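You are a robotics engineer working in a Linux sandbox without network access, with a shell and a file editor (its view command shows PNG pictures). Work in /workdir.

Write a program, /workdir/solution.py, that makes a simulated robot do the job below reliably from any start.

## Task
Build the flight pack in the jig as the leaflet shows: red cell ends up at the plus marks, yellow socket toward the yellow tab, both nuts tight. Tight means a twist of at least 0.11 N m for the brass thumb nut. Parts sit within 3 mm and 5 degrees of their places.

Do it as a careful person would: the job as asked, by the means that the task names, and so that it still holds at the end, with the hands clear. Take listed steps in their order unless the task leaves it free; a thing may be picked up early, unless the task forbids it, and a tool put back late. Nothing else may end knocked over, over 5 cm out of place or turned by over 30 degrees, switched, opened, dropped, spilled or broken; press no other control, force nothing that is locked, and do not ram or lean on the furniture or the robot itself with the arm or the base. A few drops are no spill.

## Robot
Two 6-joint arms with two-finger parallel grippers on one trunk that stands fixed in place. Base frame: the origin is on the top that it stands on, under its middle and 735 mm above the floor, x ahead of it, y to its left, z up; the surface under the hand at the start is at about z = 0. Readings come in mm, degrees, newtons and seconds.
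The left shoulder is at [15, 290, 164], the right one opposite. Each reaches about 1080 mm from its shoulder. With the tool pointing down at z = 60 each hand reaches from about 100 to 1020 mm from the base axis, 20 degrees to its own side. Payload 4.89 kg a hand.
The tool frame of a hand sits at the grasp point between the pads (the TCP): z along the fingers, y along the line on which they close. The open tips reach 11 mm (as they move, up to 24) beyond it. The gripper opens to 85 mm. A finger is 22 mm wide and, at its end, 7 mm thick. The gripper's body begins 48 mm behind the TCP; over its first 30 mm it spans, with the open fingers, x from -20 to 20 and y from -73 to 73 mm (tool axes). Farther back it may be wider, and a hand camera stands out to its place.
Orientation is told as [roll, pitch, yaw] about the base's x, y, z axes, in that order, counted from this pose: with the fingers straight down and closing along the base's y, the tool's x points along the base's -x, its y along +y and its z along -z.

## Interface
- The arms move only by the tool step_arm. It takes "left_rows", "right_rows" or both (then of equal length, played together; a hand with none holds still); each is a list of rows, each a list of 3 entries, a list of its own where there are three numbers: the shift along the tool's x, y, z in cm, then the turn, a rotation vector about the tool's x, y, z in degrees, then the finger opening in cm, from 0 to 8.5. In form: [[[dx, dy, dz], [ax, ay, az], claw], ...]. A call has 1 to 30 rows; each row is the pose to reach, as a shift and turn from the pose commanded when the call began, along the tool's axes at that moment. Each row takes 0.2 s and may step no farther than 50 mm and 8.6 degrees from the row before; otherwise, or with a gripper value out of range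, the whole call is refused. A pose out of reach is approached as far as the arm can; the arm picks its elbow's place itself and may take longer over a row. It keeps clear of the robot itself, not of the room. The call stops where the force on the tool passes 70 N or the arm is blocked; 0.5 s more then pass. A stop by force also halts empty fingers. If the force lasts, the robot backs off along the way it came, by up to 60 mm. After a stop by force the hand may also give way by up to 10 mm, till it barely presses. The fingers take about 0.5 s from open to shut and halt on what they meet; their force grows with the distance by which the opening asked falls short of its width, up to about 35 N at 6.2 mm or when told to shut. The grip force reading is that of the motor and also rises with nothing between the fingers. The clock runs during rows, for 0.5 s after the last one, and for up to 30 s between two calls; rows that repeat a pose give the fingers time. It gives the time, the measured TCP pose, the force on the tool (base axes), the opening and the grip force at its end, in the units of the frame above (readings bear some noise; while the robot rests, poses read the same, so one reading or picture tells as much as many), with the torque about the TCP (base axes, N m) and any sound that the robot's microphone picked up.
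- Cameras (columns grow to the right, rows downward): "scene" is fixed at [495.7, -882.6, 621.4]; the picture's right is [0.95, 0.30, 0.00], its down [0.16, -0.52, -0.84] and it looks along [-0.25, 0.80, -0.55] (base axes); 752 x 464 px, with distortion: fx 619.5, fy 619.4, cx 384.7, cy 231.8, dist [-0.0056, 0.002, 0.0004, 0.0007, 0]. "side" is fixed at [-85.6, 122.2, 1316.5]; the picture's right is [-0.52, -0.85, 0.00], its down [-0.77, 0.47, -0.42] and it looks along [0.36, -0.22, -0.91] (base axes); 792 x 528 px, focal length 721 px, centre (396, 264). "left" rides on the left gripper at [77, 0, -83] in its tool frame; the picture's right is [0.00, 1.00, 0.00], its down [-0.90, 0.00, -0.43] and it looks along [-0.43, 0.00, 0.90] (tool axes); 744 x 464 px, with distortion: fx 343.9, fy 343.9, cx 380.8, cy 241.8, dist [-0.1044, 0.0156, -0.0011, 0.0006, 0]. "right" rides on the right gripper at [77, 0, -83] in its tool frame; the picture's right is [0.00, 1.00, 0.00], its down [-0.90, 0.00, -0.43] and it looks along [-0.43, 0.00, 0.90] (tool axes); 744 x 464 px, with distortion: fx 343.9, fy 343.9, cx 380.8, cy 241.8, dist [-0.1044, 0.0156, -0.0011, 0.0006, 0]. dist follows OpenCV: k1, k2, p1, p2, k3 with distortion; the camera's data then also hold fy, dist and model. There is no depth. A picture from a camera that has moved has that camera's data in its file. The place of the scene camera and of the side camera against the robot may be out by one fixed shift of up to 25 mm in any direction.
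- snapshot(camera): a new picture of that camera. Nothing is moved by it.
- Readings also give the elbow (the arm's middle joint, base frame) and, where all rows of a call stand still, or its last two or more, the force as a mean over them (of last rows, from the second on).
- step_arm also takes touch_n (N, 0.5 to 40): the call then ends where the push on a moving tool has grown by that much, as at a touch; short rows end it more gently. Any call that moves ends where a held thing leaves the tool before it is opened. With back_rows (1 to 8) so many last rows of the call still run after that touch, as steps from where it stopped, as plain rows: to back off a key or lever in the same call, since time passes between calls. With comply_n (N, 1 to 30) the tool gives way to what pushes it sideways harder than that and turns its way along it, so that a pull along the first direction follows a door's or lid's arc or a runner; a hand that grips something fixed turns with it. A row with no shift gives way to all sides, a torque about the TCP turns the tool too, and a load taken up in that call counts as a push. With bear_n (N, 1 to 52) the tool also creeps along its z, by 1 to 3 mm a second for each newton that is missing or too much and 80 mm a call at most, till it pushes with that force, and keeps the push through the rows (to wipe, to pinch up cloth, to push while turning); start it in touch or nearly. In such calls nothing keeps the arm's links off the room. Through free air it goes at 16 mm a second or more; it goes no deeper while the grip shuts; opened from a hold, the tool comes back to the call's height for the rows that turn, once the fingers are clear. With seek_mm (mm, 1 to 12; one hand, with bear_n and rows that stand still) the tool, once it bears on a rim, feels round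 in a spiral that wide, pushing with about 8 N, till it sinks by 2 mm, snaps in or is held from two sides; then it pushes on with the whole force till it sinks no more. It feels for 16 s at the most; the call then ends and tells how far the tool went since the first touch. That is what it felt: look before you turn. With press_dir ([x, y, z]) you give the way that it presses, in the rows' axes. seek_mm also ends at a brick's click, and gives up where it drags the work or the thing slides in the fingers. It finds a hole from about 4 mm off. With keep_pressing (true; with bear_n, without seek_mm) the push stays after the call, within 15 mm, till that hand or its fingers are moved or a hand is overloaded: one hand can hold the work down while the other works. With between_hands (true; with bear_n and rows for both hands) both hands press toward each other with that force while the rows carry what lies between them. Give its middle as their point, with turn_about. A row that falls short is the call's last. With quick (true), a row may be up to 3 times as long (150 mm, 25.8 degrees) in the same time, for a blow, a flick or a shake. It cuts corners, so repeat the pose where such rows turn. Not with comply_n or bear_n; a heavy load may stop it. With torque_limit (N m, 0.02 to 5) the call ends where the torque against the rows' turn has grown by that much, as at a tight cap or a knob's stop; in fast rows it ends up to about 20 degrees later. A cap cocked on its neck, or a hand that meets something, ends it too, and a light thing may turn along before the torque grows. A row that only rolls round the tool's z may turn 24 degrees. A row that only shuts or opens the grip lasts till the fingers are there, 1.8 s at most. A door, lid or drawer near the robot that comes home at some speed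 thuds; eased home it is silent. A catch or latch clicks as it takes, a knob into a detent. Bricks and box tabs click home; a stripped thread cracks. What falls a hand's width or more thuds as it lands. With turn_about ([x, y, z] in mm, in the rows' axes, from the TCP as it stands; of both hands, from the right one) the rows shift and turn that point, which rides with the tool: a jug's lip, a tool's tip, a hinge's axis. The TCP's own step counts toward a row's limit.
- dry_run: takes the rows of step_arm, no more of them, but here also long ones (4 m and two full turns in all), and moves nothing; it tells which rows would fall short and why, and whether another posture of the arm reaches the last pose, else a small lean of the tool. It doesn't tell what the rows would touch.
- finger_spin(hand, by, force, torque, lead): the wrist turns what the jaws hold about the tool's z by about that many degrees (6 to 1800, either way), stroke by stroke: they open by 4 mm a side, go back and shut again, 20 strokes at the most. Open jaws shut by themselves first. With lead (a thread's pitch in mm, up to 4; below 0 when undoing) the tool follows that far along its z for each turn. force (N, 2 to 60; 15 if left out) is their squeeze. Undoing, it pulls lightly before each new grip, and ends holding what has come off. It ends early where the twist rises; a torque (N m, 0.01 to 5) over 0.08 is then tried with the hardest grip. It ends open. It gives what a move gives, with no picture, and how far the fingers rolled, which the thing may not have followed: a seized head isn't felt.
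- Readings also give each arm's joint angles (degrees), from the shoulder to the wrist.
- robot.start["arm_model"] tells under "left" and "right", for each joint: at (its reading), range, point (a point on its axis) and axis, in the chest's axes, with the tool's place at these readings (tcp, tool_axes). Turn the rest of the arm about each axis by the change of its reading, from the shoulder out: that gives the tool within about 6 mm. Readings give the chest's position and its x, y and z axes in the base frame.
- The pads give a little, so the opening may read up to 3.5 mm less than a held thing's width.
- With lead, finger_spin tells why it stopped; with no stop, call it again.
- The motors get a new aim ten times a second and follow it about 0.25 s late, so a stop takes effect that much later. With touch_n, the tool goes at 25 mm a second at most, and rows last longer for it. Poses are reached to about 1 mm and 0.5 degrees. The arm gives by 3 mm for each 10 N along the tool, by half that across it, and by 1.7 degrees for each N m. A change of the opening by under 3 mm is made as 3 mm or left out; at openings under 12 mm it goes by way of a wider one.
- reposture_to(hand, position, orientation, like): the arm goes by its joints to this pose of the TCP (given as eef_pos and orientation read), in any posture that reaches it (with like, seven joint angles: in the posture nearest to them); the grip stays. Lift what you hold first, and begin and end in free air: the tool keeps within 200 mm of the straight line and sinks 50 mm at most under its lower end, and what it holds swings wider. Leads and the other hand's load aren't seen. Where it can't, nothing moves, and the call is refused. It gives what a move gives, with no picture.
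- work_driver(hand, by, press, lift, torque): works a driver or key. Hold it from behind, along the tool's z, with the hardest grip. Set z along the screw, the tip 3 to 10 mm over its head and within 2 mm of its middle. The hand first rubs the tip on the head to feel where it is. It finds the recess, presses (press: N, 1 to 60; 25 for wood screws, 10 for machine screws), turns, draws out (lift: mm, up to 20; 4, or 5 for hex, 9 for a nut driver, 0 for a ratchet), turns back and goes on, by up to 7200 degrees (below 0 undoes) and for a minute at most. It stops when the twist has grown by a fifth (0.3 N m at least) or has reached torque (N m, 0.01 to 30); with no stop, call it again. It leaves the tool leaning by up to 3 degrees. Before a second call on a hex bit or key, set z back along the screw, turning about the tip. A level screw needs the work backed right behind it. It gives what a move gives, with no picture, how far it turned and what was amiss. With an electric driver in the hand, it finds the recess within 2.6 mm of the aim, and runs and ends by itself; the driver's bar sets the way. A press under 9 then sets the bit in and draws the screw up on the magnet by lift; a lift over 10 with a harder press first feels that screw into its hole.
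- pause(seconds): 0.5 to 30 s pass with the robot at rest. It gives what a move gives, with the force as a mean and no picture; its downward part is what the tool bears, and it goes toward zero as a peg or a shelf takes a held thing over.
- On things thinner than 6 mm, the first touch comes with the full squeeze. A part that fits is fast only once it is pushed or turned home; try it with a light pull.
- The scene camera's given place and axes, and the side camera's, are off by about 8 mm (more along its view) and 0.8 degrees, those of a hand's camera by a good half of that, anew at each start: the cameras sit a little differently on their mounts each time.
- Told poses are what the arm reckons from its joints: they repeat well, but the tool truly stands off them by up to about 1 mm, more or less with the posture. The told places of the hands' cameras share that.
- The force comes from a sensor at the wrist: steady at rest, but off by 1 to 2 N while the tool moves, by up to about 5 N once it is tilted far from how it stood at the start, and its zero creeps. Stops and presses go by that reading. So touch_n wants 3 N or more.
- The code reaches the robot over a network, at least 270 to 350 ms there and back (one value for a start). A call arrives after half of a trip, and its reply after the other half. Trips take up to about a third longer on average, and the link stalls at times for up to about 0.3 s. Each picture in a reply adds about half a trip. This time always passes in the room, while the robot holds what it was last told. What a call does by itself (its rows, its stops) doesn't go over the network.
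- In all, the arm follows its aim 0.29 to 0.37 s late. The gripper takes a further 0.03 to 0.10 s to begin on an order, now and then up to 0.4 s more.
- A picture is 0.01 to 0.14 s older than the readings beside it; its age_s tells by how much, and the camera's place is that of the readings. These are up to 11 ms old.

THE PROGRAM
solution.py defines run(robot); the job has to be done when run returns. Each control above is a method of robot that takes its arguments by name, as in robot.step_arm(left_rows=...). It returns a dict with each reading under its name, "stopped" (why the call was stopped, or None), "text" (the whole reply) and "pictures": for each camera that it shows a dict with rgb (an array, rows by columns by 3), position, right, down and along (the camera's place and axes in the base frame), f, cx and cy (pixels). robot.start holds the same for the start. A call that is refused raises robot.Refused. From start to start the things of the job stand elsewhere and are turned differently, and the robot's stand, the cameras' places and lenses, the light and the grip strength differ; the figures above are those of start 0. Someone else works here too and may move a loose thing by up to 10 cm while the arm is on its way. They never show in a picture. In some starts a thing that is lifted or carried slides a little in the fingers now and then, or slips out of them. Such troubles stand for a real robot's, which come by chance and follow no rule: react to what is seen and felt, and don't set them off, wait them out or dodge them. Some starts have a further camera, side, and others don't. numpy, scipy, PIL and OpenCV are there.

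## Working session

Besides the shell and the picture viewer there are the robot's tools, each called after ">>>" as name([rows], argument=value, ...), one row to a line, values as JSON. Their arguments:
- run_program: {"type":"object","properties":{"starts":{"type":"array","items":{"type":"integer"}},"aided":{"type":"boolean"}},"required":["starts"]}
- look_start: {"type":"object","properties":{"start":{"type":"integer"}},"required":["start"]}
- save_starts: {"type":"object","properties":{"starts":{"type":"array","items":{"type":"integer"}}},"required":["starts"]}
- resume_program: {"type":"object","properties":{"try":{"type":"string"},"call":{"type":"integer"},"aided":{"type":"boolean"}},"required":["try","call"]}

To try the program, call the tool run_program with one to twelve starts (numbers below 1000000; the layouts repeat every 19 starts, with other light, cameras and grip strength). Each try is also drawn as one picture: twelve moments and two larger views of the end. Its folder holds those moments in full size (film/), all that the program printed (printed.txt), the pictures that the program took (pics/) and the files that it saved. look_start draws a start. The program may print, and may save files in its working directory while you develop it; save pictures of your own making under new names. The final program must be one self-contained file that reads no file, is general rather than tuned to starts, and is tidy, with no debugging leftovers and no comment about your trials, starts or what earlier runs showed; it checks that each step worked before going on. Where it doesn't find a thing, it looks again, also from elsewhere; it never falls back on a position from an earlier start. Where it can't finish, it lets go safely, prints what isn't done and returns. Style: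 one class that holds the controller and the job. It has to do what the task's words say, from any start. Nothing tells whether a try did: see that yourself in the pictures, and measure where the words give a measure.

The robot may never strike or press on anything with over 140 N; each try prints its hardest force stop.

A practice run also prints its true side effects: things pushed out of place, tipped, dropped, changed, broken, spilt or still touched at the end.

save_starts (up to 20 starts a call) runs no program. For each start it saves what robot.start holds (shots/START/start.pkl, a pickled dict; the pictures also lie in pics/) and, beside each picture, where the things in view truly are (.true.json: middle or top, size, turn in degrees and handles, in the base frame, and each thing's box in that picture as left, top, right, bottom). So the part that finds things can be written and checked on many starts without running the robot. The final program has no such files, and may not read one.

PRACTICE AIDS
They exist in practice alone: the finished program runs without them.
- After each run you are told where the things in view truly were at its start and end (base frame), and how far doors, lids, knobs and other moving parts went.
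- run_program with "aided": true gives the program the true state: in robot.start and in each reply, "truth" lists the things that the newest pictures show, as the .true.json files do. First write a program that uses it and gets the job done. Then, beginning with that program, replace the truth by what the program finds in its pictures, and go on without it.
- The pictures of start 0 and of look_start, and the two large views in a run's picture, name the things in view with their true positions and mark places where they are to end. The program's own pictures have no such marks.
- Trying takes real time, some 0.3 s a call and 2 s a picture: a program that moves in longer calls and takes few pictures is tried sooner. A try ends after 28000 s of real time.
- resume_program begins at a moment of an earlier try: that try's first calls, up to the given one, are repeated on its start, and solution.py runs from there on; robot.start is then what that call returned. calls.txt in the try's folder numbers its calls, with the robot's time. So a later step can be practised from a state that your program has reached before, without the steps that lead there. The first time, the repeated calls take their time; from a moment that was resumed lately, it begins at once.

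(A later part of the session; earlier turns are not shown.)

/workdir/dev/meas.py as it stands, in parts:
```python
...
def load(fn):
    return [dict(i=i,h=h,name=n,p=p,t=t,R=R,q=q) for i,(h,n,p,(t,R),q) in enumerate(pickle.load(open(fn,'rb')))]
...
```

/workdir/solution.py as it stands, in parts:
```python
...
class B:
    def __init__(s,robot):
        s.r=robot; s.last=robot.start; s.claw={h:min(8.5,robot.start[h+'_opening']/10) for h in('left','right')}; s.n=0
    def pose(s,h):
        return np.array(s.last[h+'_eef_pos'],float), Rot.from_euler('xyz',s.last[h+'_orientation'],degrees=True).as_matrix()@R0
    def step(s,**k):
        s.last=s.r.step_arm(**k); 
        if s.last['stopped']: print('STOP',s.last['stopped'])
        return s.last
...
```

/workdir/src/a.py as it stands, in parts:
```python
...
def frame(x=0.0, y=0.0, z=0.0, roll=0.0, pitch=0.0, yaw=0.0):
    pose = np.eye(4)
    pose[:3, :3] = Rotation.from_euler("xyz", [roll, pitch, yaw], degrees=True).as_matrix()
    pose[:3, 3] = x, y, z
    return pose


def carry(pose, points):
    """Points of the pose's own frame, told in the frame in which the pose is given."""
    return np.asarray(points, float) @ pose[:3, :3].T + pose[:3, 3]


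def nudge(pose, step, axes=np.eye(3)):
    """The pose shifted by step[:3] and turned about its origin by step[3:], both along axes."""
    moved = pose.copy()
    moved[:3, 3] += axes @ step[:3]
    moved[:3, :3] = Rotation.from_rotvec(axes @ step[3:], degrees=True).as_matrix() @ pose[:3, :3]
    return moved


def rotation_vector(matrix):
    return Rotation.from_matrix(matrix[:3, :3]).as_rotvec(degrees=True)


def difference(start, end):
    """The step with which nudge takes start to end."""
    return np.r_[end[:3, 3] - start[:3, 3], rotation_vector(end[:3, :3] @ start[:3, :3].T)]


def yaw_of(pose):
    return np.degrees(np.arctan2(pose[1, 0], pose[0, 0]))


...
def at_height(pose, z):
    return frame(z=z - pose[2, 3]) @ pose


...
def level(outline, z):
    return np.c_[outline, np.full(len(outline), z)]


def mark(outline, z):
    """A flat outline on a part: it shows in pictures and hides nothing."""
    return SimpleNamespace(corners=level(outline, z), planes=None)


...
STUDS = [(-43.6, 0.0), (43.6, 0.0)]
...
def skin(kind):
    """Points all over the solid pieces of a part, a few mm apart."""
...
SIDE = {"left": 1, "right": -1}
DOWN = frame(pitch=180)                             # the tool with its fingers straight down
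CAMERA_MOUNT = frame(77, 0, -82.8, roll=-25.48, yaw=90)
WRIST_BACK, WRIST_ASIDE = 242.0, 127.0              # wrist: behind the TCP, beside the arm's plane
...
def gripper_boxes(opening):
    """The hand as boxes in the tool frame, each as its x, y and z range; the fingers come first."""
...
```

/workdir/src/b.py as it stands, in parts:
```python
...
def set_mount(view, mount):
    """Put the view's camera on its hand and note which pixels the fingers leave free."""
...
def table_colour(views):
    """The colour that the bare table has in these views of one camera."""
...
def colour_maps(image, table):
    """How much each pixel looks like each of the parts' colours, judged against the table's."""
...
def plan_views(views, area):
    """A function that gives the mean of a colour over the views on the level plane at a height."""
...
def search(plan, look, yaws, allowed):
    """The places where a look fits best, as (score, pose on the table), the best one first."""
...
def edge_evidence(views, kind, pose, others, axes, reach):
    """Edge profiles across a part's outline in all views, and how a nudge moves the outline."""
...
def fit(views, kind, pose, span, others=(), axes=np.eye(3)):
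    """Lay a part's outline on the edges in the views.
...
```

View /workdir/v/a.png

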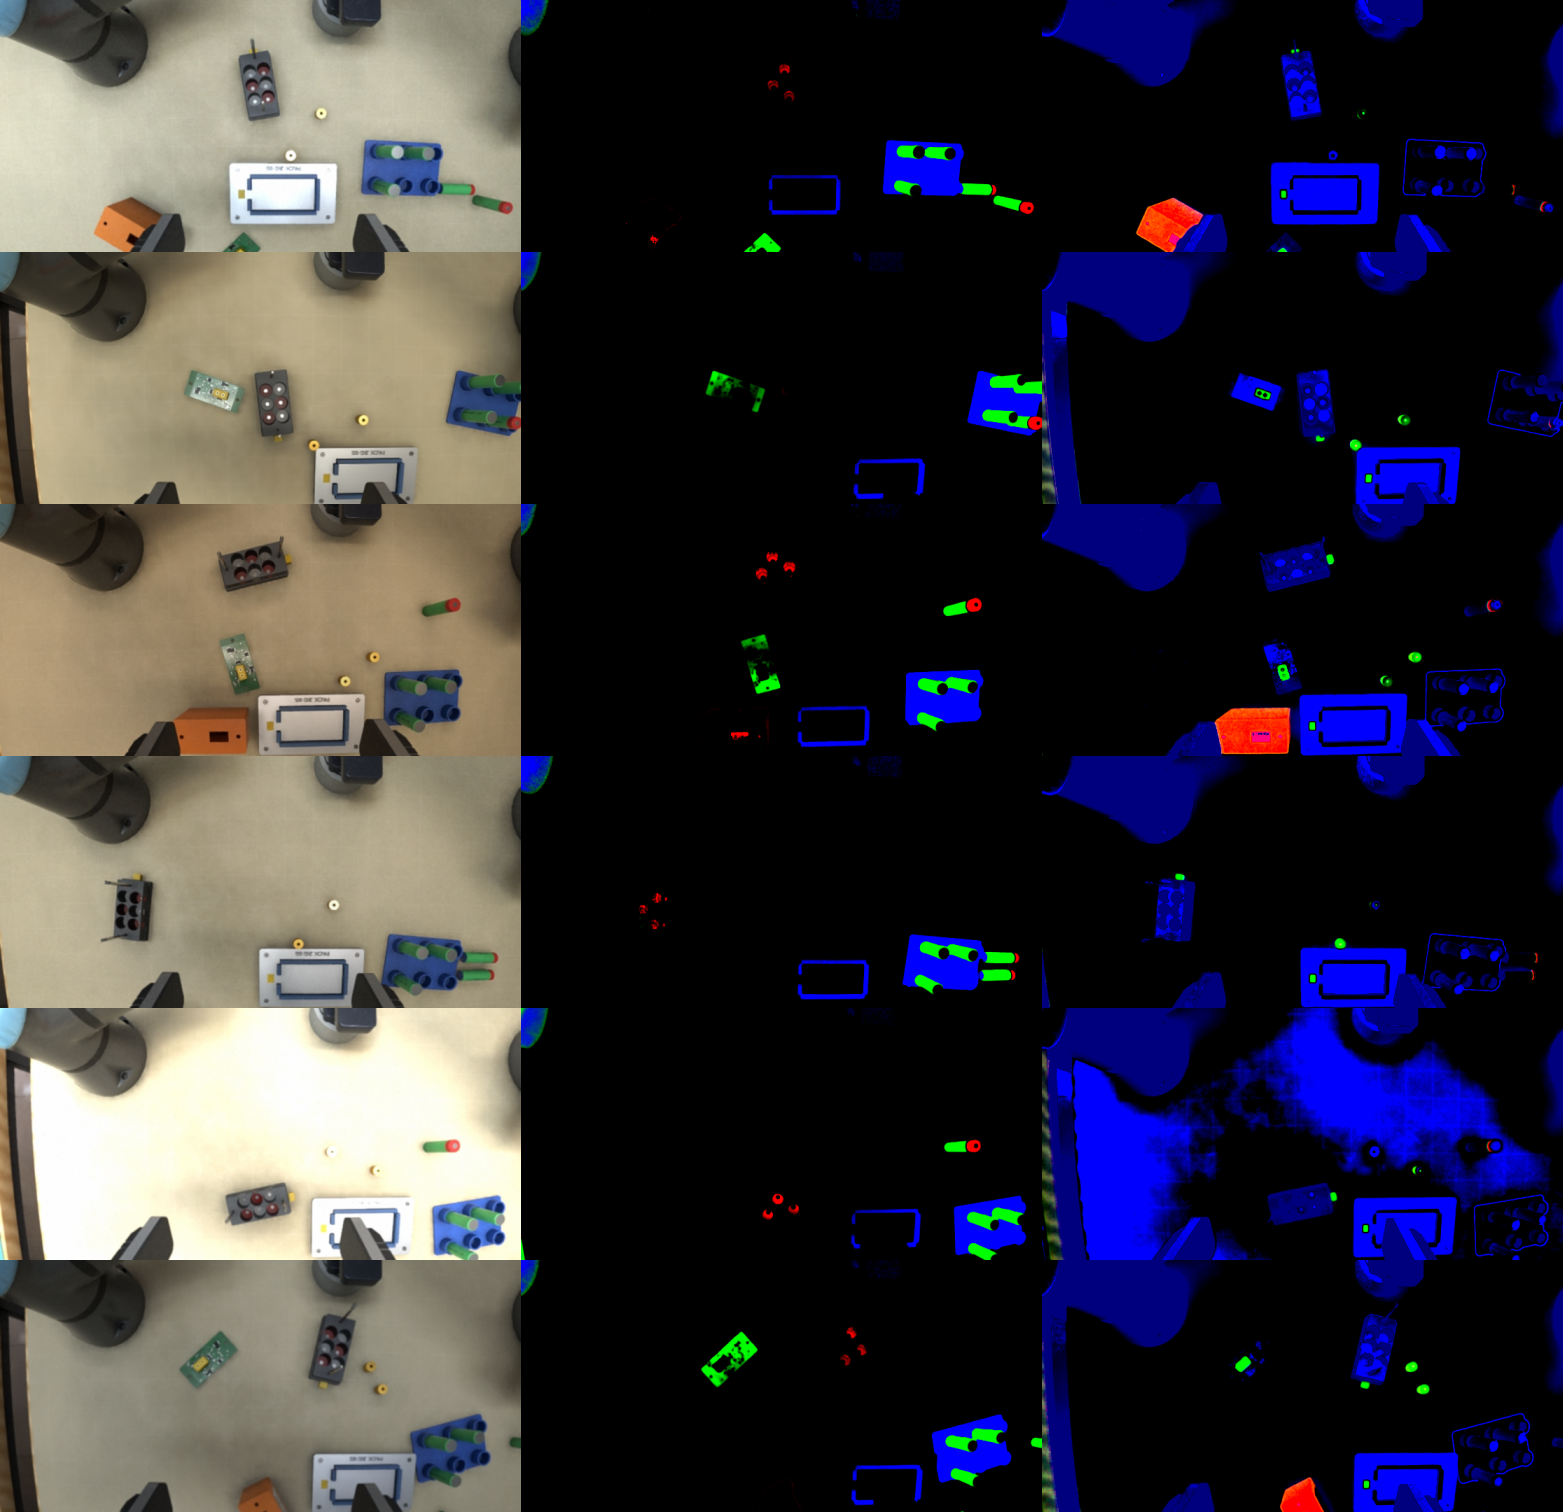

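```bash
cd /workdir; cat > src/c.py <<'EOF'


# ------------------------------------------------------------------------------------ the controller

TRAVEL_HEIGHT = 126.0       # the hand and its load pass over the table at least this high
SURVEY = [(290, 130, 20, 0), (330, 260, 15, 18), (470, 270, 10, 20), (460, 80, 10, 0)]
TABLE = ((45, 760), (-640, 640))


def thing(kind, pose):
    return SimpleNamespace(kind=kind, pose=pose, fitted=False)


class PackBuilder:
    """Finds the parts, and fits them one by one in the leaflet's order."""

    def __init__(self, robot):
        self.robot = robot
        self.state = robot.start
        self.base = {hand: np.array(robot.start["arm_model"][hand]["point"][0][:2]) for hand in SIDE}
        self.aim = {hand: self.tool(hand) for hand in SIDE}
        self.opening = {hand: 85.0 for hand in SIDE}
        self.mount = {hand: CAMERA_MOUNT for hand in SIDE}
        self.table = {}
        self.load = {hand: None for hand in SIDE}
        self.things = [thing("trunk", frame())]
        self.jig = None

    # ------------------------------------------------------------------------------------ moving

    def tool(self, hand):
        """Where the tool is measured to be."""
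        return frame(*self.state[hand + "_eef_pos"], *self.state[hand + "_orientation"]) @ DOWN

    def posture(self, hand, pose):
        """A tool pose as the arm sees it: heading, wrist radius, height, two leans and twist."""
        x, y = pose[:2, 3] - WRIST_BACK * pose[:2, 2] - self.base[hand]
        radius = max(np.hypot(x, y), WRIST_ASIDE)
        heading = np.degrees(np.arctan2(y, x) + SIDE[hand] * np.arcsin(WRIST_ASIDE / radius))
        turned = Rotation.from_matrix((frame(yaw=-heading) @ pose @ DOWN)[:3, :3])
        return np.r_[heading, radius, pose[2, 3], turned.as_euler("YXZ", degrees=True)]

    def posed(self, hand, posture):
        """The tool pose that belongs to a posture."""
        heading, radius, z, pitch, roll, twist = posture
        pose = frame(yaw=heading) @ frame(roll=roll, pitch=pitch) @ frame(yaw=twist) @ DOWN
        bearing = np.radians(heading) - SIDE[hand] * np.arcsin(WRIST_ASIDE / radius)
        wrist = self.base[hand] + radius * np.array([np.cos(bearing), np.sin(bearing)])
        pose[:3, 3] = *(wrist + WRIST_BACK * pose[:2, 2]), z
        return pose

    def arc(self, hand, start, goal, shares):
        """Poses on the way round the arm's base from start to goal."""
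        first, last = self.posture(hand, start), self.posture(hand, goal)
        return [self.posed(hand, first + share * (last - first)) for share in shares]

    def rows(self, hand, poses):
        steps = [inv(self.aim[hand]) @ pose for pose in poses]
        return {hand + "_rows": [[(step[:3, 3] / 10).tolist(), rotation_vector(step).tolist(),
                                  float(self.opening[hand]) / 10] for step in steps]}

    def play(self, hand, poses, **options):
        """Run the poses as one call. Gives the reason why it stopped, if it did."""
        self.state = self.robot.step_arm(**self.rows(hand, poses), **options)
        self.aim[hand] = self.tool(hand) if self.state["stopped"] else poses[-1]
        return self.state["stopped"]

    def glide(self, hand, way):
        """Follow a way through free air; way gives the poses for shares from 0 to 1."""
        poses = way(np.linspace(0, 1, 21))
        steps = np.array([difference(a, b) for a, b in zip(poses, poses[1:])])
        stride = 32.0 if self.load[hand] else 45.0
        count = 30 * max(norm(steps[:, :3], axis=1).max() / stride, norm(steps[:, 3:], axis=1).max() / 8)
        legs = int(count / 28) + 1
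        eased = np.linspace(0, 1, int(count / legs) + 2)[1:]
        eased = np.r_[eased ** 2 * (3 - 2 * eased), 1]
        for leg in range(legs):
            if self.play(hand, way((leg + eased) / legs)):
                raise RuntimeError(f"the {hand} hand was stopped: {self.state['stopped']}")
        miss = difference(self.aim[hand], self.tool(hand))
        if norm(miss[:3]) > 4 or norm(miss[3:]) > 2:
            self.aim[hand] = self.tool(hand)
            raise RuntimeError(f"the {hand} hand did not get to its place")
        self.aim[hand] = nudge(self.aim[hand], 0.2 * miss)

    def shift(self, hand, goal):
        """Go straight to a pose through free air."""
        start = self.aim[hand]
        self.glide(hand, lambda shares: [nudge(start, share * difference(start, goal)) for share in shares])

    def boxes(self, hand):
        """The hand and what it holds, as boxes in the tool frame."""
        boxes = gripper_boxes(self.opening[hand])
        if self.load[hand]:
            points = carry(self.load[hand].grip, skin(self.load[hand].kind))
            boxes = np.r_[boxes, [np.c_[points.min(axis=0), points.max(axis=0)]]]
        return boxes

    def lifted(self, pose, boxes):
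        """The pose, raised if need be till the boxes pass over all that stands on the table."""
        lowest = pose[2, 3] + (boxes * pose[2, :3, None]).min(axis=2).sum(axis=1).min()
        return frame(z=max(0.0, TRAVEL_HEIGHT - lowest)) @ pose

    def travel(self, hand, goal):
        """Rise, go round to above the goal, clear of the leaflet, and come down to it."""
        boxes = self.boxes(hand)
        leaflet = self.points([other for other in self.things if other.kind == "leaflet"])
        start, end = self.lifted(self.aim[hand], boxes), self.lifted(goal, boxes)
        for height in range(150, 400, 40):
            between = self.arc(hand, start, end, np.linspace(0.1, 0.9, 9))
            if all(clearance(pose, boxes, leaflet) > 15 for pose in between):
                break
            start, end = (at_height(pose, max(pose[2, 3], height)) for pose in (start, end))
        if start[2, 3] > self.aim[hand][2, 3] + 2:
            self.shift(hand, start)
        self.glide(hand, lambda shares: self.arc(hand, start, end, shares))
        if end[2, 3] > goal[2, 3] + 2:
            self.shift(hand, goal)

    def points(self, things):
        return np.concatenate([np.zeros((0, 3))] + [carry(one.pose, skin(one.kind)) for one in things])

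    def shoulder_is_clear(self, hand, heading):
        """Whether the shoulder, which swings low, passes the carrier's studs up to this heading."""
        for part in self.things:
            if part.kind == "carrier":
                studs = carry(part.pose, level(STUDS, 0))[:, :2] - self.base[hand]
                x, y = (studs @ frame(yaw=heading)[:2, :2]).T
                if ((np.hypot(x, y) < 250) & (x < 85) & (SIDE[hand] * y < 0)).any():
                    return False
        return True

    def park(self, hand):
        """Fold the arm up high and, once it is known what stands beside it, out to its side."""
        heading = self.posture(hand, self.aim[hand])[0]
        if any(part.kind == "carrier" for part in self.things):
            headings = SIDE[hand] * np.arange(20, -25, -5)
            heading = next((one for one in headings if self.shoulder_is_clear(hand, one)), heading)
        goal = self.posed(hand, (heading, 330, 560, 0, 0, 0))
        if norm(difference(self.aim[hand], goal)) > 10:
            self.travel(hand, goal)

    def take_over(self, hand):
        """Get the other arm out of this one's way."""
        self.park("left" if hand == "right" else "right")

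    # ----------------------------------------------------------------------------------- looking

    def view(self, hand):
        picture = self.robot.snapshot(camera=hand)["pictures"][hand]
        view = SimpleNamespace(
            hand=hand, tool=self.tool(hand), opening=self.state[hand + "_opening"],
            lens={key: picture[key] for key in ("f", "fy", "cx", "cy", "dist")},
            image=cv2.GaussianBlur(picture["rgb"].astype(np.float32), (0, 0), 0.6))
        set_mount(view, self.mount[hand])
        return view

    def paint(self, views):
        for view in views:
            view.colours = colour_maps(view.image, self.table[view.hand])
        return views

    def sweep(self, hand, offset=0):
        """Views from high up over this hand's half of the table."""
        self.take_over(hand)
        side, views = SIDE[hand], []
        for x, y, back, outward in SURVEY:
            self.travel(hand, frame(x + offset, side * (y - abs(offset)), 330, side * outward, back) @ DOWN)
            views.append(self.view(hand))
        self.table.setdefault(hand, table_colour(views))
        return self.paint(views)

    def find_jig(self, views):
        for _, pose in search(plan_views(views, TABLE), "jig", range(0, 360, 5), 1)[:3]:
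            pose, share = max((fit([view], "jig", pose, (15, 15, 15, 0, 0, 5)) for view in views),
                              key=lambda result: result[1])
            if share > 0.7:
                return thing("jig", at_height(pose, 0))
        return None

    def calibrate(self, hand):
        """Work out how the camera sits on the hand, from views of the jig all round."""
        views, sightings = [], []
        for twist, z in ((-135, 230), (-65, 150), (0, 230), (65, 150), (135, 190)):
            above = at_height(frame(*self.jig.pose[:3, 3]) @ DOWN, z)
            self.travel(hand, self.posed(hand, np.r_[self.posture(hand, above)[:5], twist]))
            view = self.view(hand)
            views.append(view)
            pose, share = fit([view], "jig", self.jig.pose, (20, 20, 15, 0, 0, 3))
            pose, share = fit([view], "jig", pose, (3, 3, 3, 2, 2, 1))
            if share > 0.6:
                slopes = edge_evidence([view], "jig", pose, (), np.eye(3), 2)[1]
                doubt = inv(slopes.T @ slopes) + np.diag(np.square((0.3, 0.3, 0.2, 0.03, 0.03, 0.03)))
                sightings.append((view.tool, inv(view.camera) @ pose, np.linalg.cholesky(inv(doubt)).T))
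        if len(sightings) < 3:
            raise RuntimeError(f"the {hand} camera does not see the jig well")

        def misfit(guess):
            mount, jig = CAMERA_MOUNT @ frame(*guess[:6]), frame(*guess[6:8], yaw=guess[8])
            return np.concatenate([weights @ difference(jig, tool @ mount @ seen)
                                   for tool, seen, weights in sightings])

        start = np.r_[np.zeros(6), self.jig.pose[:2, 3], yaw_of(self.jig.pose)]
        best = least_squares(misfit, start, loss="soft_l1", f_scale=2.0).x
        self.mount[hand] = CAMERA_MOUNT @ frame(*best[:6])
        self.jig.pose = frame(*best[6:8], yaw=best[8])
        self.note('cal', hand, best, len(sightings), misfit(best).std())
        return self.paint(views)
EOF
cat >> src/a.py <<'EOF'


def clearance(pose, boxes, points):
    """How near the boxes of a tool at this pose come to the points, up to 30 mm."""
    local = carry(inv(pose), points)
    low, high = boxes[:, :, 0], boxes[:, :, 1]
    local = local[((local > low.min(axis=0) - 30) & (local < high.max(axis=0) + 30)).all(axis=1), None]
    return norm(np.maximum(np.maximum(low - local, local - high), 0), axis=2).min(initial=30.0)
EOF
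cat > dev/tail0.py <<'EOF'

import pickle
np.set_printoptions(precision=2,suppress=True,linewidth=200)
PackBuilder.note=lambda s,*a: print(*[round(float(x),2) if isinstance(x,float) else x for x in a])
def run(robot):
    b=PackBuilder(robot); V=[]
    for h in SIDE: b.shift(h,at_height(b.aim[h],350))
    for h in ('left','right'):
        W=b.sweep(h); b.jig=b.jig or b.find_jig(W); W+=b.calibrate(h); V+=W
    pickle.dump(dict(views=[(v.hand,v.tool,v.opening,v.lens,v.image.round().astype(np.uint8)) for v in V],mount=b.mount,jig=b.jig.pose,table=b.table,truth=robot.start['truth']),open('survey.pkl','wb'))
EOF
cat src/a.py src/b.py src/c.py dev/tail0.py > solution.py
```

```text
(no output)
```

>>> run_program(starts=[0,11,7], aided=true)

```text
start 0: the program crashed; ended at 99 s after 41 calls; force stops 0; side effects: none; picture: runs/008_start0/film.png
truly, at the start (base frame, mm): black cell carrier middle [288.0, -265.0, 49.0], turned 127.0 degrees; green contact board middle [149.0, -167.0, 8.0], turned 29.0 degrees; orange pack cover middle [431.0, -348.0, 38.0], turned -137.0 degrees; green lithium cell middle [151.0, 109.0, 35.0], turned 49.0 degrees; green lithium cell middle [290.0, 135.0, 40.0], turned -40.0 degrees; green lithium cell middle [344.0, 160.0, 40.0], turned 89.0 degrees; green lithium cell middle [290.0, 83.0, 40.0], turned 60.0 degrees; green lithium cell middle [419.0, 198.0, 35.0], turned -68.0 degrees; green lithium cell middle [350.0, 83.0, 40.0], turned 160.0 degrees; brass thumb nut middle [91.0, -58.0, 9.0], turned -19.0 degrees; brass thumb nut middle [204.0, -83.0, 9.0], turned 125.0 degrees; leaflet middle [623.0, -3.0, 133.0], turned -82.0 degrees; blue cell stand middle [320.0, 135.0, 12.0], turned -90.0 degrees
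truly, at the end (base frame, mm): black cell carrier middle [288.0, -265.0, 49.0], turned 127.0 degrees; green contact board middle [149.0, -167.0, 8.0], turned 29.0 degrees; orange pack cover middle [431.0, -348.0, 38.0], turned -137.0 degrees; green lithium cell middle [151.0, 109.0, 35.0], turned 49.0 degrees; green lithium cell middle [290.0, 135.0, 40.0], turned -40.0 degrees; green lithium cell middle [344.0, 160.0, 40.0], turned 89.0 degrees; green lithium cell middle [290.0, 83.0, 40.0], turned 60.0 degrees; green lithium cell middle [419.0, 198.0, 35.0], turned -68.0 degrees; green lithium cell middle [350.0, 83.0, 40.0], turned 160.0 degrees; brass thumb nut middle [91.0, -58.0, 9.0], turned -19.0 degrees; brass thumb nut middle [204.0, -83.0, 9.0], turned 125.0 degrees; blue cell stand middle [320.0, 135.0, 12.0], turned -90.0 degrees; leaflet middle [623.0, -3.0, 133.0], turned -82.0 degrees
cal left [  32.62    7.39   -2.68   -2.04  -10.19   21.03  329.77 -101.69 -113.64] 5 1.07
Traceback (most recent call last):
  File "solution.py", line 668, in run
    W=b.sweep(h); b.jig=b.jig or b.find_jig(W); W+=b.calibrate(h); V+=W
                                                   ~~~~~~~~~~~^^^
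  File "solution.py", line 647, in calibrate
    raise RuntimeError(f"the {hand} camera does not see the jig well")
RuntimeError: the right camera does not see the jig well

start 11: the program crashed; ended at 97 s after 41 calls; force stops 0; side effects: none; picture: runs/008_start11/film.png
truly, at the start (base frame, mm): black cell carrier middle [158.0, -301.0, 49.0], turned 157.0 degrees; green contact board middle [494.0, -152.0, 8.0], turned -46.0 degrees; orange pack cover middle [478.0, -306.0, 38.0], turned -91.0 degrees; green lithium cell middle [344.0, 279.0, 10.0], turned -2.0 degrees; green lithium cell middle [325.0, 166.0, 40.0], turned -45.0 degrees; green lithium cell middle [487.0, 176.0, 35.0], turned 63.0 degrees; green lithium cell middle [321.0, 114.0, 40.0], turned 55.0 degrees; green lithium cell middle [380.0, 276.0, 10.0], turned -1.0 degrees; green lithium cell middle [381.0, 109.0, 40.0], turned 155.0 degrees; brass thumb nut middle [316.0, -76.0, 9.0], turned -80.0 degrees; brass thumb nut middle [247.0, -15.0, 9.0], turned -167.0 degrees; blue cell stand middle [355.0, 164.0, 12.0], turned -95.0 degrees; leaflet middle [701.0, -30.0, 133.0], turned -94.0 degrees
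truly, at the end (base frame, mm): black cell carrier middle [158.0, -301.0, 49.0], turned 157.0 degrees; green contact board middle [494.0, -152.0, 8.0], turned -46.0 degrees; orange pack cover middle [478.0, -306.0, 38.0], turned -91.0 degrees; green lithium cell middle [344.0, 279.0, 10.0], turned -2.0 degrees; green lithium cell middle [325.0, 166.0, 40.0], turned -45.0 degrees; green lithium cell middle [487.0, 176.0, 35.0], turned 63.0 degrees; green lithium cell middle [321.0, 114.0, 40.0], turned 55.0 degrees; green lithium cell middle [380.0, 276.0, 10.0], turned -1.0 degrees; green lithium cell middle [381.0, 109.0, 40.0], turned 155.0 degrees; brass thumb nut middle [316.0, -76.0, 9.0], turned -80.0 degrees; brass thumb nut middle [247.0, -15.0, 9.0], turned -167.0 degrees; blue cell stand middle [355.0, 164.0, 12.0], turned -95.0 degrees; leaflet middle [701.0, -30.0, 133.0], turned -94.0 degrees
cal left [  30.62    8.02   -1.07   -2.35  -10.69   23.41  377.69  -51.25 -115.66] 5 0.99
Traceback (most recent call last):
  File "solution.py", line 668, in run
    W=b.sweep(h); b.jig=b.jig or b.find_jig(W); W+=b.calibrate(h); V+=W
                                                   ~~~~~~~~~~~^^^
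  File "solution.py", line 647, in calibrate
    raise RuntimeError(f"the {hand} camera does not see the jig well")
RuntimeError: the right camera does not see the jig well

start 7: the program ran to its end; ended at 97 s after 41 calls; force stops 0; side effects: none; picture: runs/008_start7/film.png
truly, at the start (base frame, mm): black cell carrier middle [202.0, 81.0, 49.0], turned 126.0 degrees; green contact board middle [371.0, -157.0, 8.0], turned 155.0 degrees; orange pack cover middle [570.0, -241.0, 38.0], turned -62.0 degrees; green lithium cell middle [278.0, 325.0, 40.0], turned -126.0 degrees; green lithium cell middle [247.0, 282.0, 40.0], turned -76.0 degrees; green lithium cell middle [434.0, 179.0, 35.0], turned 72.0 degrees; green lithium cell middle [217.0, 240.0, 40.0], turned 24.0 degrees; green lithium cell middle [493.0, 299.0, 35.0], turned -59.0 degrees; green lithium cell middle [265.0, 205.0, 40.0], turned 124.0 degrees; brass thumb nut middle [386.0, 180.0, 9.0], turned 17.0 degrees; brass thumb nut middle [313.0, 144.0, 9.0], turned 53.0 degrees; leaflet middle [694.0, 132.0, 133.0], turned -85.0 degrees; blue cell stand middle [271.0, 265.0, 12.0], turned -126.0 degrees
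truly, at the end (base frame, mm): black cell carrier middle [202.0, 81.0, 49.0], turned 126.0 degrees; green contact board middle [371.0, -157.0, 8.0], turned 155.0 degrees; orange pack cover middle [570.0, -241.0, 38.0], turned -62.0 degrees; green lithium cell middle [278.0, 325.0, 40.0], turned -126.0 degrees; green lithium cell middle [247.0, 282.0, 40.0], turned -76.0 degrees; green lithium cell middle [434.0, 179.0, 35.0], turned 72.0 degrees; green lithium cell middle [217.0, 240.0, 40.0], turned 24.0 degrees; green lithium cell middle [493.0, 299.0, 35.0], turned -59.0 degrees; green lithium cell middle [265.0, 205.0, 40.0], turned 124.0 degrees; brass thumb nut middle [386.0, 180.0, 9.0], turned 17.0 degrees; brass thumb nut middle [313.0, 144.0, 9.0], turned 53.0 degrees; blue cell stand middle [271.0, 265.0, 12.0], turned -126.0 degrees; leaflet middle [694.0, 132.0, 133.0], turned -85.0 degrees
cal left [  0.06   1.84   7.26  -0.48  -0.66   2.21 380.26  49.3  -91.99] 5 0.85
cal right [-31.18   4.32  -2.96  -2.37  11.03 -23.89 379.96  49.77 -63.93] 5 1.3
```

```bash
cd /workdir; python3 - <<'EOF'
s=open('src/c.py').read()
i=s.index('    def calibrate(')
s=s[:i]+'''    def calibrate(self, hand, views):
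        """Work out how the camera sits on the hand, from these views and more all round the jig."""
        views, sightings = list(views), []
        for twist, x, y, z in CALIBRATION:
            above = frame(*self.jig.pose[:2, 3], z) @ DOWN
            self.travel(hand, self.posed(hand, np.r_[self.posture(hand, above)[:5], twist]) @ frame(x, y))
            views.append(self.view(hand))
        for view in views:
            pose, share = fit([view], "jig", self.jig.pose, (20, 20, 15, 0, 0, 3))
            pose, share = fit([view], "jig", pose, (3, 3, 3, 2, 2, 1))
            slopes = edge_evidence([view], "jig", pose, (), np.eye(3), 2)[1]
            if share > 0.6 and len(slopes) > 150:
                arm = np.array((1, 1, 1, 0.1, 0.1, 0.1)) * (0.3 + 0.004 * norm((view.tool - pose)[:2, 3]))
                doubt = inv(slopes.T @ slopes) + np.diag(arm ** 2)
                sightings.append((view.tool, inv(view.camera) @ pose, np.linalg.cholesky(inv(doubt)).T))
        if len(sightings) < 5:
            raise RuntimeError(f"the {hand} camera does not see the jig well")

        def misfit(guess):
            mount, jig = CAMERA_MOUNT @ frame(*guess[:6]), frame(*guess[6:8], yaw=guess[8])
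            return np.concatenate([guess[:6] / (10, 10, 10, 1, 1, 1)] + [
                weights @ difference(jig, tool @ mount @ seen) for tool, seen, weights in sightings])

        start = np.r_[np.zeros(6), self.jig.pose[:2, 3], yaw_of(self.jig.pose)]
        best = least_squares(misfit, start, loss="soft_l1", f_scale=2.0).x
        self.mount[hand] = CAMERA_MOUNT @ frame(*best[:6])
        self.jig.pose = frame(*best[6:8], yaw=best[8])
        self.note('cal', hand, best, len(sightings), misfit(best).std())
        for view in views:
            set_mount(view, self.mount[hand])
        return self.paint(views)
'''
s=s.replace("TABLE = (","CALIBRATION = [(-135, -20, 50, 220), (-65, 0, -20, 150), (0, -50, 0, 220), (65, 0, 20, 150),\n               (135, -20, -50, 190)]\nTABLE = (")
open('src/c.py','w').write(s)
s=open('dev/tail0.py').read().replace("W+=b.calibrate(h); V+=W","V+=b.calibrate(h,W)")
open('dev/tail0.py','w').write(s)
EOF
cat src/a.py src/b.py src/c.py dev/tail0.py > solution.py
```

```text
(no output)
```

>>> run_program(starts=[0,1,2,11,12,14,15,17,18], aided=true)

```text
start 0: the program ran to its end; ended at 98 s after 41 calls; force stops 0; side effects: none; picture: runs/009_start0/film.png
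truly, at the start (base frame, mm): black cell carrier middle [288.0, -265.0, 49.0], turned 127.0 degrees; green contact board middle [149.0, -167.0, 8.0], turned 29.0 degrees; orange pack cover middle [431.0, -348.0, 38.0], turned -137.0 degrees; green lithium cell middle [151.0, 109.0, 35.0], turned 49.0 degrees; green lithium cell middle [290.0, 135.0, 40.0], turned -40.0 degrees; green lithium cell middle [344.0, 160.0, 40.0], turned 89.0 degrees; green lithium cell middle [290.0, 83.0, 40.0], turned 60.0 degrees; green lithium cell middle [419.0, 198.0, 35.0], turned -68.0 degrees; green lithium cell middle [350.0, 83.0, 40.0], turned 160.0 degrees; brass thumb nut middle [91.0, -58.0, 9.0], turned -19.0 degrees; brass thumb nut middle [204.0, -83.0, 9.0], turned 125.0 degrees; leaflet middle [623.0, -3.0, 133.0], turned -82.0 degrees; blue cell stand middle [320.0, 135.0, 12.0], turned -90.0 degrees
truly, at the end (base frame, mm): black cell carrier middle [288.0, -265.0, 49.0], turned 127.0 degrees; green contact board middle [149.0, -167.0, 8.0], turned 29.0 degrees; orange pack cover middle [431.0, -348.0, 38.0], turned -137.0 degrees; green lithium cell middle [151.0, 109.0, 35.0], turned 49.0 degrees; green lithium cell middle [290.0, 135.0, 40.0], turned -40.0 degrees; green lithium cell middle [344.0, 160.0, 40.0], turned 89.0 degrees; green lithium cell middle [290.0, 83.0, 40.0], turned 60.0 degrees; green lithium cell middle [419.0, 198.0, 35.0], turned -68.0 degrees; green lithium cell middle [350.0, 83.0, 40.0], turned 160.0 degrees; brass thumb nut middle [91.0, -58.0, 9.0], turned -19.0 degrees; brass thumb nut middle [204.0, -83.0, 9.0], turned 125.0 degrees; blue cell stand middle [320.0, 135.0, 12.0], turned -90.0 degrees; leaflet middle [623.0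, -3.0, 133.0], turned -82.0 degrees
cal left [  2.46   0.8   -5.67  -0.26  -0.45  -0.6  330.32 -99.89 -90.01] 8 0.84
cal right [  -5.05    2.15   -8.33    0.34   -0.07   -0.12  330.27 -100.39  -90.06] 9 0.74

start 1: the program ran to its end; ended at 99 s after 41 calls; force stops 0; side effects: none; picture: runs/009_start1/film.png
truly, at the start (base frame, mm): black cell carrier middle [137.0, -144.0, 49.0], turned -170.0 degrees; green contact board middle [455.0, -191.0, 8.0], turned 135.0 degrees; orange pack cover middle [390.0, -352.0, 38.0], turned 61.0 degrees; green lithium cell middle [348.0, 289.0, 35.0], turned 43.0 degrees; green lithium cell middle [255.0, 123.0, 40.0], turned -42.0 degrees; green lithium cell middle [470.0, 106.0, 35.0], turned -76.0 degrees; green lithium cell middle [253.0, 71.0, 40.0], turned 58.0 degrees; green lithium cell middle [324.0, 231.0, 10.0], turned 177.0 degrees; green lithium cell middle [313.0, 69.0, 40.0], turned 158.0 degrees; brass thumb nut middle [261.0, -88.0, 9.0], turned -151.0 degrees; brass thumb nut middle [189.0, -36.0, 9.0], turned -123.0 degrees; leaflet middle [639.0, -102.0, 133.0], turned -94.0 degrees; blue cell stand middle [285.0, 122.0, 12.0], turned -92.0 degrees
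truly, at the end (base frame, mm): black cell carrier middle [137.0, -144.0, 49.0], turned -170.0 degrees; green contact board middle [455.0, -191.0, 8.0], turned 135.0 degrees; orange pack cover middle [390.0, -352.0, 38.0], turned 61.0 degrees; green lithium cell middle [348.0, 289.0, 35.0], turned 43.0 degrees; green lithium cell middle [255.0, 123.0, 40.0], turned -42.0 degrees; green lithium cell middle [470.0, 106.0, 35.0], turned -76.0 degrees; green lithium cell middle [253.0, 71.0, 40.0], turned 58.0 degrees; green lithium cell middle [324.0, 231.0, 10.0], turned 177.0 degrees; green lithium cell middle [313.0, 69.0, 40.0], turned 158.0 degrees; brass thumb nut middle [261.0, -88.0, 9.0], turned -151.0 degrees; brass thumb nut middle [189.0, -36.0, 9.0], turned -123.0 degrees; blue cell stand middle [285.0, 122.0, 12.0], turned -92.0 degrees; leaflet middle [639.0, -102.0, 133.0], turned -94.0 degrees
cal left [  0.72   0.54  -9.56  -0.54  -0.17  -0.25 329.6  -99.97 -90.06] 8 0.87
cal right [  -1.37   -0.24    1.95    0.01    0.14   -0.06  330.21 -100.49  -89.99] 9 0.91

start 2: the program ran to its end; ended at 95 s after 41 calls; force stops 0; side effects: none; picture: runs/009_start2/film.png
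truly, at the start (base frame, mm): black cell carrier middle [253.0, -118.0, 49.0], turned 7.0 degrees; green contact board middle [227.0, -223.0, 8.0], turned 70.0 degrees; orange pack cover middle [548.0, -292.0, 38.0], turned 173.0 degrees; green lithium cell middle [221.0, 408.0, 35.0], turned 132.0 degrees; green lithium cell middle [217.0, 292.0, 40.0], turned -50.0 degrees; green lithium cell middle [276.0, 281.0, 40.0], turned 0.0 degrees; green lithium cell middle [207.0, 241.0, 40.0], turned 50.0 degrees; green lithium cell middle [473.0, 413.0, 35.0], turned -58.0 degrees; green lithium cell middle [267.0, 230.0, 40.0], turned 150.0 degrees; brass thumb nut middle [276.0, 36.0, 9.0], turned 171.0 degrees; brass thumb nut middle [320.0, -49.0, 9.0], turned 70.0 degrees; leaflet middle [609.0, 157.0, 133.0], turned -87.0 degrees
truly, at the end (base frame, mm): black cell carrier middle [253.0, -118.0, 49.0], turned 7.0 degrees; green contact board middle [227.0, -223.0, 8.0], turned 70.0 degrees; orange pack cover middle [548.0, -292.0, 38.0], turned 173.0 degrees; green lithium cell middle [221.0, 408.0, 35.0], turned 132.0 degrees; green lithium cell middle [217.0, 292.0, 40.0], turned -50.0 degrees; green lithium cell middle [276.0, 281.0, 40.0], turned 0.0 degrees; green lithium cell middle [207.0, 241.0, 40.0], turned 50.0 degrees; green lithium cell middle [473.0, 413.0, 35.0], turned -58.0 degrees; green lithium cell middle [267.0, 230.0, 40.0], turned 150.0 degrees; brass thumb nut middle [276.0, 36.0, 9.0], turned 171.0 degrees; brass thumb nut middle [320.0, -49.0, 9.0], turned 70.0 degrees; leaflet middle [609.0, 157.0, 133.0], turned -87.0 degrees; blue cell stand middle [246.0, 286.0, 12.0], turned -100.0 degrees
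cal left [  2.49   4.96 -10.03   0.19  -0.05   0.47 379.04  49.24 -90.08] 9 0.91
cal right [ -2.15  -5.46   9.75   0.2    0.23  -0.04 380.18  49.83 -90.1 ] 8 0.69

start 11: the program ran to its end; ended at 97 s after 41 calls; force stops 0; side effects: none; picture: runs/009_start11/film.png
truly, at the start (base frame, mm): black cell carrier middle [158.0, -301.0, 49.0], turned 157.0 degrees; green contact board middle [494.0, -152.0, 8.0], turned -46.0 degrees; orange pack cover middle [478.0, -306.0, 38.0], turned -91.0 degrees; green lithium cell middle [344.0, 279.0, 10.0], turned -2.0 degrees; green lithium cell middle [325.0, 166.0, 40.0], turned -45.0 degrees; green lithium cell middle [487.0, 176.0, 35.0], turned 63.0 degrees; green lithium cell middle [321.0, 114.0, 40.0], turned 55.0 degrees; green lithium cell middle [380.0, 276.0, 10.0], turned -1.0 degrees; green lithium cell middle [381.0, 109.0, 40.0], turned 155.0 degrees; brass thumb nut middle [316.0, -76.0, 9.0], turned -80.0 degrees; brass thumb nut middle [247.0, -15.0, 9.0], turned -167.0 degrees; blue cell stand middle [355.0, 164.0, 12.0], turned -95.0 degrees; leaflet middle [701.0, -30.0, 133.0], turned -94.0 degrees
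truly, at the end (base frame, mm): black cell carrier middle [158.0, -301.0, 49.0], turned 157.0 degrees; green contact board middle [494.0, -152.0, 8.0], turned -46.0 degrees; orange pack cover middle [478.0, -306.0, 38.0], turned -91.0 degrees; green lithium cell middle [344.0, 279.0, 10.0], turned -2.0 degrees; green lithium cell middle [325.0, 166.0, 40.0], turned -45.0 degrees; green lithium cell middle [487.0, 176.0, 35.0], turned 63.0 degrees; green lithium cell middle [321.0, 114.0, 40.0], turned 55.0 degrees; green lithium cell middle [380.0, 276.0, 10.0], turned -1.0 degrees; green lithium cell middle [381.0, 109.0, 40.0], turned 155.0 degrees; brass thumb nut middle [316.0, -76.0, 9.0], turned -80.0 degrees; brass thumb nut middle [247.0, -15.0, 9.0], turned -167.0 degrees; blue cell stand middle [355.0, 164.0, 12.0], turned -95.0 degrees; leaflet middle [701.0, -30.0, 133.0], turned -94.0 degrees
cal left [ -1.89   2.6   -3.84  -0.07  -0.15  -0.05 379.75 -50.53 -90.05] 9 0.84
cal right [  0.37  -1.34   2.22   0.15  -0.35  -0.19 380.03 -49.86 -90.05] 9 0.75

start 12: the program ran to its end; ended at 95 s after 41 calls; force stops 0; side effects: none; picture: runs/009_start12/film.png
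truly, at the start (base frame, mm): black cell carrier middle [209.0, -148.0, 49.0], turned 139.0 degrees; green contact board middle [391.0, -220.0, 8.0], turned -32.0 degrees; orange pack cover middle [454.0, -376.0, 38.0], turned 104.0 degrees; green lithium cell middle [438.0, 231.0, 10.0], turned -104.0 degrees; green lithium cell middle [238.0, 211.0, 40.0], turned -48.0 degrees; green lithium cell middle [362.0, 267.0, 10.0], turned 96.0 degrees; green lithium cell middle [231.0, 159.0, 40.0], turned 52.0 degrees; green lithium cell middle [469.0, 322.0, 35.0], turned 158.0 degrees; green lithium cell middle [290.0, 151.0, 40.0], turned 152.0 degrees; brass thumb nut middle [232.0, 4.0, 9.0], turned 16.0 degrees; brass thumb nut middle [271.0, -11.0, 9.0], turned -116.0 degrees; leaflet middle [615.0, -4.0, 133.0], turned -102.0 degrees
truly, at the end (base frame, mm): black cell carrier middle [209.0, -148.0, 49.0], turned 139.0 degrees; green contact board middle [391.0, -220.0, 8.0], turned -32.0 degrees; orange pack cover middle [454.0, -376.0, 38.0], turned 104.0 degrees; green lithium cell middle [438.0, 231.0, 10.0], turned -104.0 degrees; green lithium cell middle [238.0, 211.0, 40.0], turned -48.0 degrees; green lithium cell middle [362.0, 267.0, 10.0], turned 96.0 degrees; green lithium cell middle [231.0, 159.0, 40.0], turned 52.0 degrees; green lithium cell middle [469.0, 322.0, 35.0], turned 158.0 degrees; green lithium cell middle [290.0, 151.0, 40.0], turned 152.0 degrees; brass thumb nut middle [232.0, 4.0, 9.0], turned 16.0 degrees; brass thumb nut middle [271.0, -11.0, 9.0], turned -116.0 degrees; leaflet middle [615.0, -4.0, 133.0], turned -102.0 degrees; blue cell stand middle [267.0, 207.0, 12.0], turned -98.0 degrees
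cal left [  1.41  -2.35   1.97  -0.44  -0.12   0.21 379.77 -49.97 -90.09] 9 0.74
cal right [  1.57   0.17   5.33   0.14  -0.08  -0.09 379.88 -50.01 -89.99] 9 0.63

start 14: the program ran to its end; ended at 97 s after 41 calls; force stops 0; side effects: none; picture: runs/009_start14/film.png
truly, at the start (base frame, mm): black cell carrier middle [334.0, -136.0, 49.0], turned 102.0 degrees; green contact board middle [477.0, 47.0, 8.0], turned 114.0 degrees; orange pack cover middle [526.0, -237.0, 38.0], turned -137.0 degrees; green lithium cell middle [233.0, 174.0, 35.0], turned -164.0 degrees; green lithium cell middle [355.0, 266.0, 40.0], turned -33.0 degrees; green lithium cell middle [541.0, 217.0, 35.0], turned 82.0 degrees; green lithium cell middle [362.0, 214.0, 40.0], turned 67.0 degrees; green lithium cell middle [486.0, 397.0, 35.0], turned -166.0 degrees; green lithium cell middle [422.0, 222.0, 40.0], turned 167.0 degrees; brass thumb nut middle [242.0, -13.0, 9.0], turned 70.0 degrees; brass thumb nut middle [276.0, 70.0, 9.0], turned 86.0 degrees; leaflet middle [700.0, 85.0, 133.0], turned -87.0 degrees; blue cell stand middle [385.0, 270.0, 12.0], turned -83.0 degrees
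truly, at the end (base frame, mm): black cell carrier middle [334.0, -136.0, 49.0], turned 102.0 degrees; green contact board middle [477.0, 47.0, 8.0], turned 114.0 degrees; orange pack cover middle [526.0, -237.0, 38.0], turned -137.0 degrees; green lithium cell middle [233.0, 174.0, 35.0], turned -164.0 degrees; green lithium cell middle [355.0, 266.0, 40.0], turned -33.0 degrees; green lithium cell middle [541.0, 217.0, 35.0], turned 82.0 degrees; green lithium cell middle [362.0, 214.0, 40.0], turned 67.0 degrees; green lithium cell middle [486.0, 397.0, 35.0], turned -166.0 degrees; green lithium cell middle [422.0, 222.0, 40.0], turned 167.0 degrees; brass thumb nut middle [242.0, -13.0, 9.0], turned 70.0 degrees; brass thumb nut middle [276.0, 70.0, 9.0], turned 86.0 degrees; blue cell stand middle [385.0, 270.0, 12.0], turned -83.0 degrees; leaflet middle [700.0, 85.0, 133.0], turned -87.0 degrees
cal left [  3.13  -1.22  -3.79  -0.33  -0.34  -0.03 380.03  50.13 -90.04] 9 0.65
cal right [  6.02   1.41   1.46  -0.13  -0.29   0.15 379.82  49.72 -90.04] 8 1.5

start 15: the program ran to its end; ended at 99 s after 41 calls; force stops 0; side effects: none; picture: runs/009_start15/film.png
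truly, at the start (base frame, mm): black cell carrier middle [152.0, -18.0, 49.0], turned -13.0 degrees; green contact board middle [162.0, -230.0, 8.0], turned -48.0 degrees; orange pack cover middle [430.0, -122.0, 38.0], turned -152.0 degrees; green lithium cell middle [296.0, 425.0, 35.0], turned -156.0 degrees; green lithium cell middle [289.0, 213.0, 40.0], turned -26.0 degrees; green lithium cell middle [453.0, 216.0, 35.0], turned -117.0 degrees; green lithium cell middle [301.0, 162.0, 40.0], turned 74.0 degrees; green lithium cell middle [307.0, 366.0, 35.0], turned -68.0 degrees; green lithium cell middle [360.0, 177.0, 40.0], turned 174.0 degrees; brass thumb nut middle [173.0, 50.0, 9.0], turned 78.0 degrees; brass thumb nut middle [211.0, 72.0, 9.0], turned 30.0 degrees; leaflet middle [681.0, 80.0, 133.0], turned -83.0 degrees; blue cell stand middle [318.0, 220.0, 12.0], turned -76.0 degrees
truly, at the end (base frame, mm): black cell carrier middle [152.0, -18.0, 49.0], turned -13.0 degrees; green contact board middle [162.0, -230.0, 8.0], turned -48.0 degrees; orange pack cover middle [430.0, -122.0, 38.0], turned -152.0 degrees; green lithium cell middle [296.0, 425.0, 35.0], turned -156.0 degrees; green lithium cell middle [289.0, 213.0, 40.0], turned -26.0 degrees; green lithium cell middle [453.0, 216.0, 35.0], turned -117.0 degrees; green lithium cell middle [301.0, 162.0, 40.0], turned 74.0 degrees; green lithium cell middle [307.0, 366.0, 35.0], turned -68.0 degrees; green lithium cell middle [360.0, 177.0, 40.0], turned 174.0 degrees; brass thumb nut middle [173.0, 50.0, 9.0], turned 78.0 degrees; brass thumb nut middle [211.0, 72.0, 9.0], turned 30.0 degrees; blue cell stand middle [318.0, 220.0, 12.0], turned -76.0 degrees; leaflet middle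 [681.0, 80.0, 133.0], turned -83.0 degrees
cal left [ -1.33   0.23  -1.08  -0.09  -0.24   0.23 380.05  50.2  -89.99] 9 0.69
cal right [  2.03  -2.78  10.16   0.1    0.2   -0.21 380.62  49.99 -90.06] 8 1.07

start 17: the program ran to its end; ended at 95 s after 41 calls; force stops 0; side effects: none; picture: runs/009_start17/film.png
truly, at the start (base frame, mm): black cell carrier middle [256.0, -215.0, 49.0], turned -25.0 degrees; green contact board middle [472.0, -341.0, 8.0], turned 122.0 degrees; orange pack cover middle [486.0, -173.0, 38.0], turned -81.0 degrees; green lithium cell middle [173.0, 208.0, 11.0], turned 34.0 degrees; green lithium cell middle [240.0, 105.0, 40.0], turned -19.0 degrees; green lithium cell middle [296.0, 126.0, 40.0], turned 31.0 degrees; green lithium cell middle [258.0, 56.0, 40.0], turned 81.0 degrees; green lithium cell middle [412.0, 37.0, 35.0], turned 109.0 degrees; green lithium cell middle [314.0, 77.0, 40.0], turned -179.0 degrees; brass thumb nut middle [189.0, -100.0, 9.0], turned 111.0 degrees; brass thumb nut middle [359.0, -207.0, 9.0], turned 171.0 degrees; leaflet middle [659.0, -18.0, 133.0], turned -84.0 degrees; blue cell stand middle [268.0, 115.0, 12.0], turned -69.0 degrees
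truly, at the end (base frame, mm): black cell carrier middle [256.0, -215.0, 49.0], turned -25.0 degrees; green contact board middle [472.0, -341.0, 8.0], turned 122.0 degrees; orange pack cover middle [486.0, -173.0, 38.0], turned -81.0 degrees; green lithium cell middle [173.0, 208.0, 11.0], turned 34.0 degrees; green lithium cell middle [240.0, 105.0, 40.0], turned -19.0 degrees; green lithium cell middle [296.0, 126.0, 40.0], turned 31.0 degrees; green lithium cell middle [258.0, 56.0, 40.0], turned 81.0 degrees; green lithium cell middle [412.0, 37.0, 35.0], turned 109.0 degrees; green lithium cell middle [314.0, 77.0, 40.0], turned -179.0 degrees; brass thumb nut middle [189.0, -100.0, 9.0], turned 111.0 degrees; brass thumb nut middle [359.0, -207.0, 9.0], turned 171.0 degrees; blue cell stand middle [268.0, 115.0, 12.0], turned -69.0 degrees; leaflet middle [659.0, -18.0, 133.0], turned -84.0 degrees
cal left [  -1.61   -3.26    5.5     0.02    0.04    0.8   380.15 -100.11  -89.96] 8 0.83
cal right [   2.21    5.34    3.43   -0.22   -0.25    0.3   379.53 -100.03  -89.93] 9 0.61

start 18: the program ran to its end; ended at 98 s after 41 calls; force stops 0; side effects: none; picture: runs/009_start18/film.png
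truly, at the start (base frame, mm): black cell carrier middle [525.0, -285.0, 49.0], turned 3.0 degrees; green contact board middle [264.0, -109.0, 8.0], turned 128.0 degrees; orange pack cover middle [499.0, 16.0, 38.0], turned -3.0 degrees; green lithium cell middle [261.0, 289.0, 35.0], turned -106.0 degrees; green lithium cell middle [333.0, 245.0, 40.0], turned -44.0 degrees; green lithium cell middle [534.0, 247.0, 35.0], turned 121.0 degrees; green lithium cell middle [329.0, 193.0, 40.0], turned 56.0 degrees; green lithium cell middle [364.0, 364.0, 35.0], turned 130.0 degrees; green lithium cell middle [389.0, 188.0, 40.0], turned 156.0 degrees; brass thumb nut middle [187.0, 138.0, 9.0], turned -94.0 degrees; brass thumb nut middle [291.0, -12.0, 9.0], turned 2.0 degrees; leaflet middle [715.0, 49.0, 133.0], turned -90.0 degrees
truly, at the end (base frame, mm): black cell carrier middle [525.0, -285.0, 49.0], turned 3.0 degrees; green contact board middle [264.0, -109.0, 8.0], turned 128.0 degrees; orange pack cover middle [499.0, 16.0, 38.0], turned -3.0 degrees; green lithium cell middle [261.0, 289.0, 35.0], turned -106.0 degrees; green lithium cell middle [333.0, 245.0, 40.0], turned -44.0 degrees; green lithium cell middle [534.0, 247.0, 35.0], turned 121.0 degrees; green lithium cell middle [329.0, 193.0, 40.0], turned 56.0 degrees; green lithium cell middle [364.0, 364.0, 35.0], turned 130.0 degrees; green lithium cell middle [389.0, 188.0, 40.0], turned 156.0 degrees; brass thumb nut middle [187.0, 138.0, 9.0], turned -94.0 degrees; brass thumb nut middle [291.0, -12.0, 9.0], turned 2.0 degrees; blue cell stand middle [363.0, 242.0, 12.0], turned -94.0 degrees; leaflet middle [715.0, 49.0, 133.0], turned -90.0 degrees
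cal left [  4.72  -2.49   5.62  -0.49  -0.38  -0.23 380.11  49.84 -90.  ] 9 1.24
cal right [ -5.53  -5.09  15.23   0.26  -0.35   0.26 380.61  49.92 -90.07] 8 0.97
```

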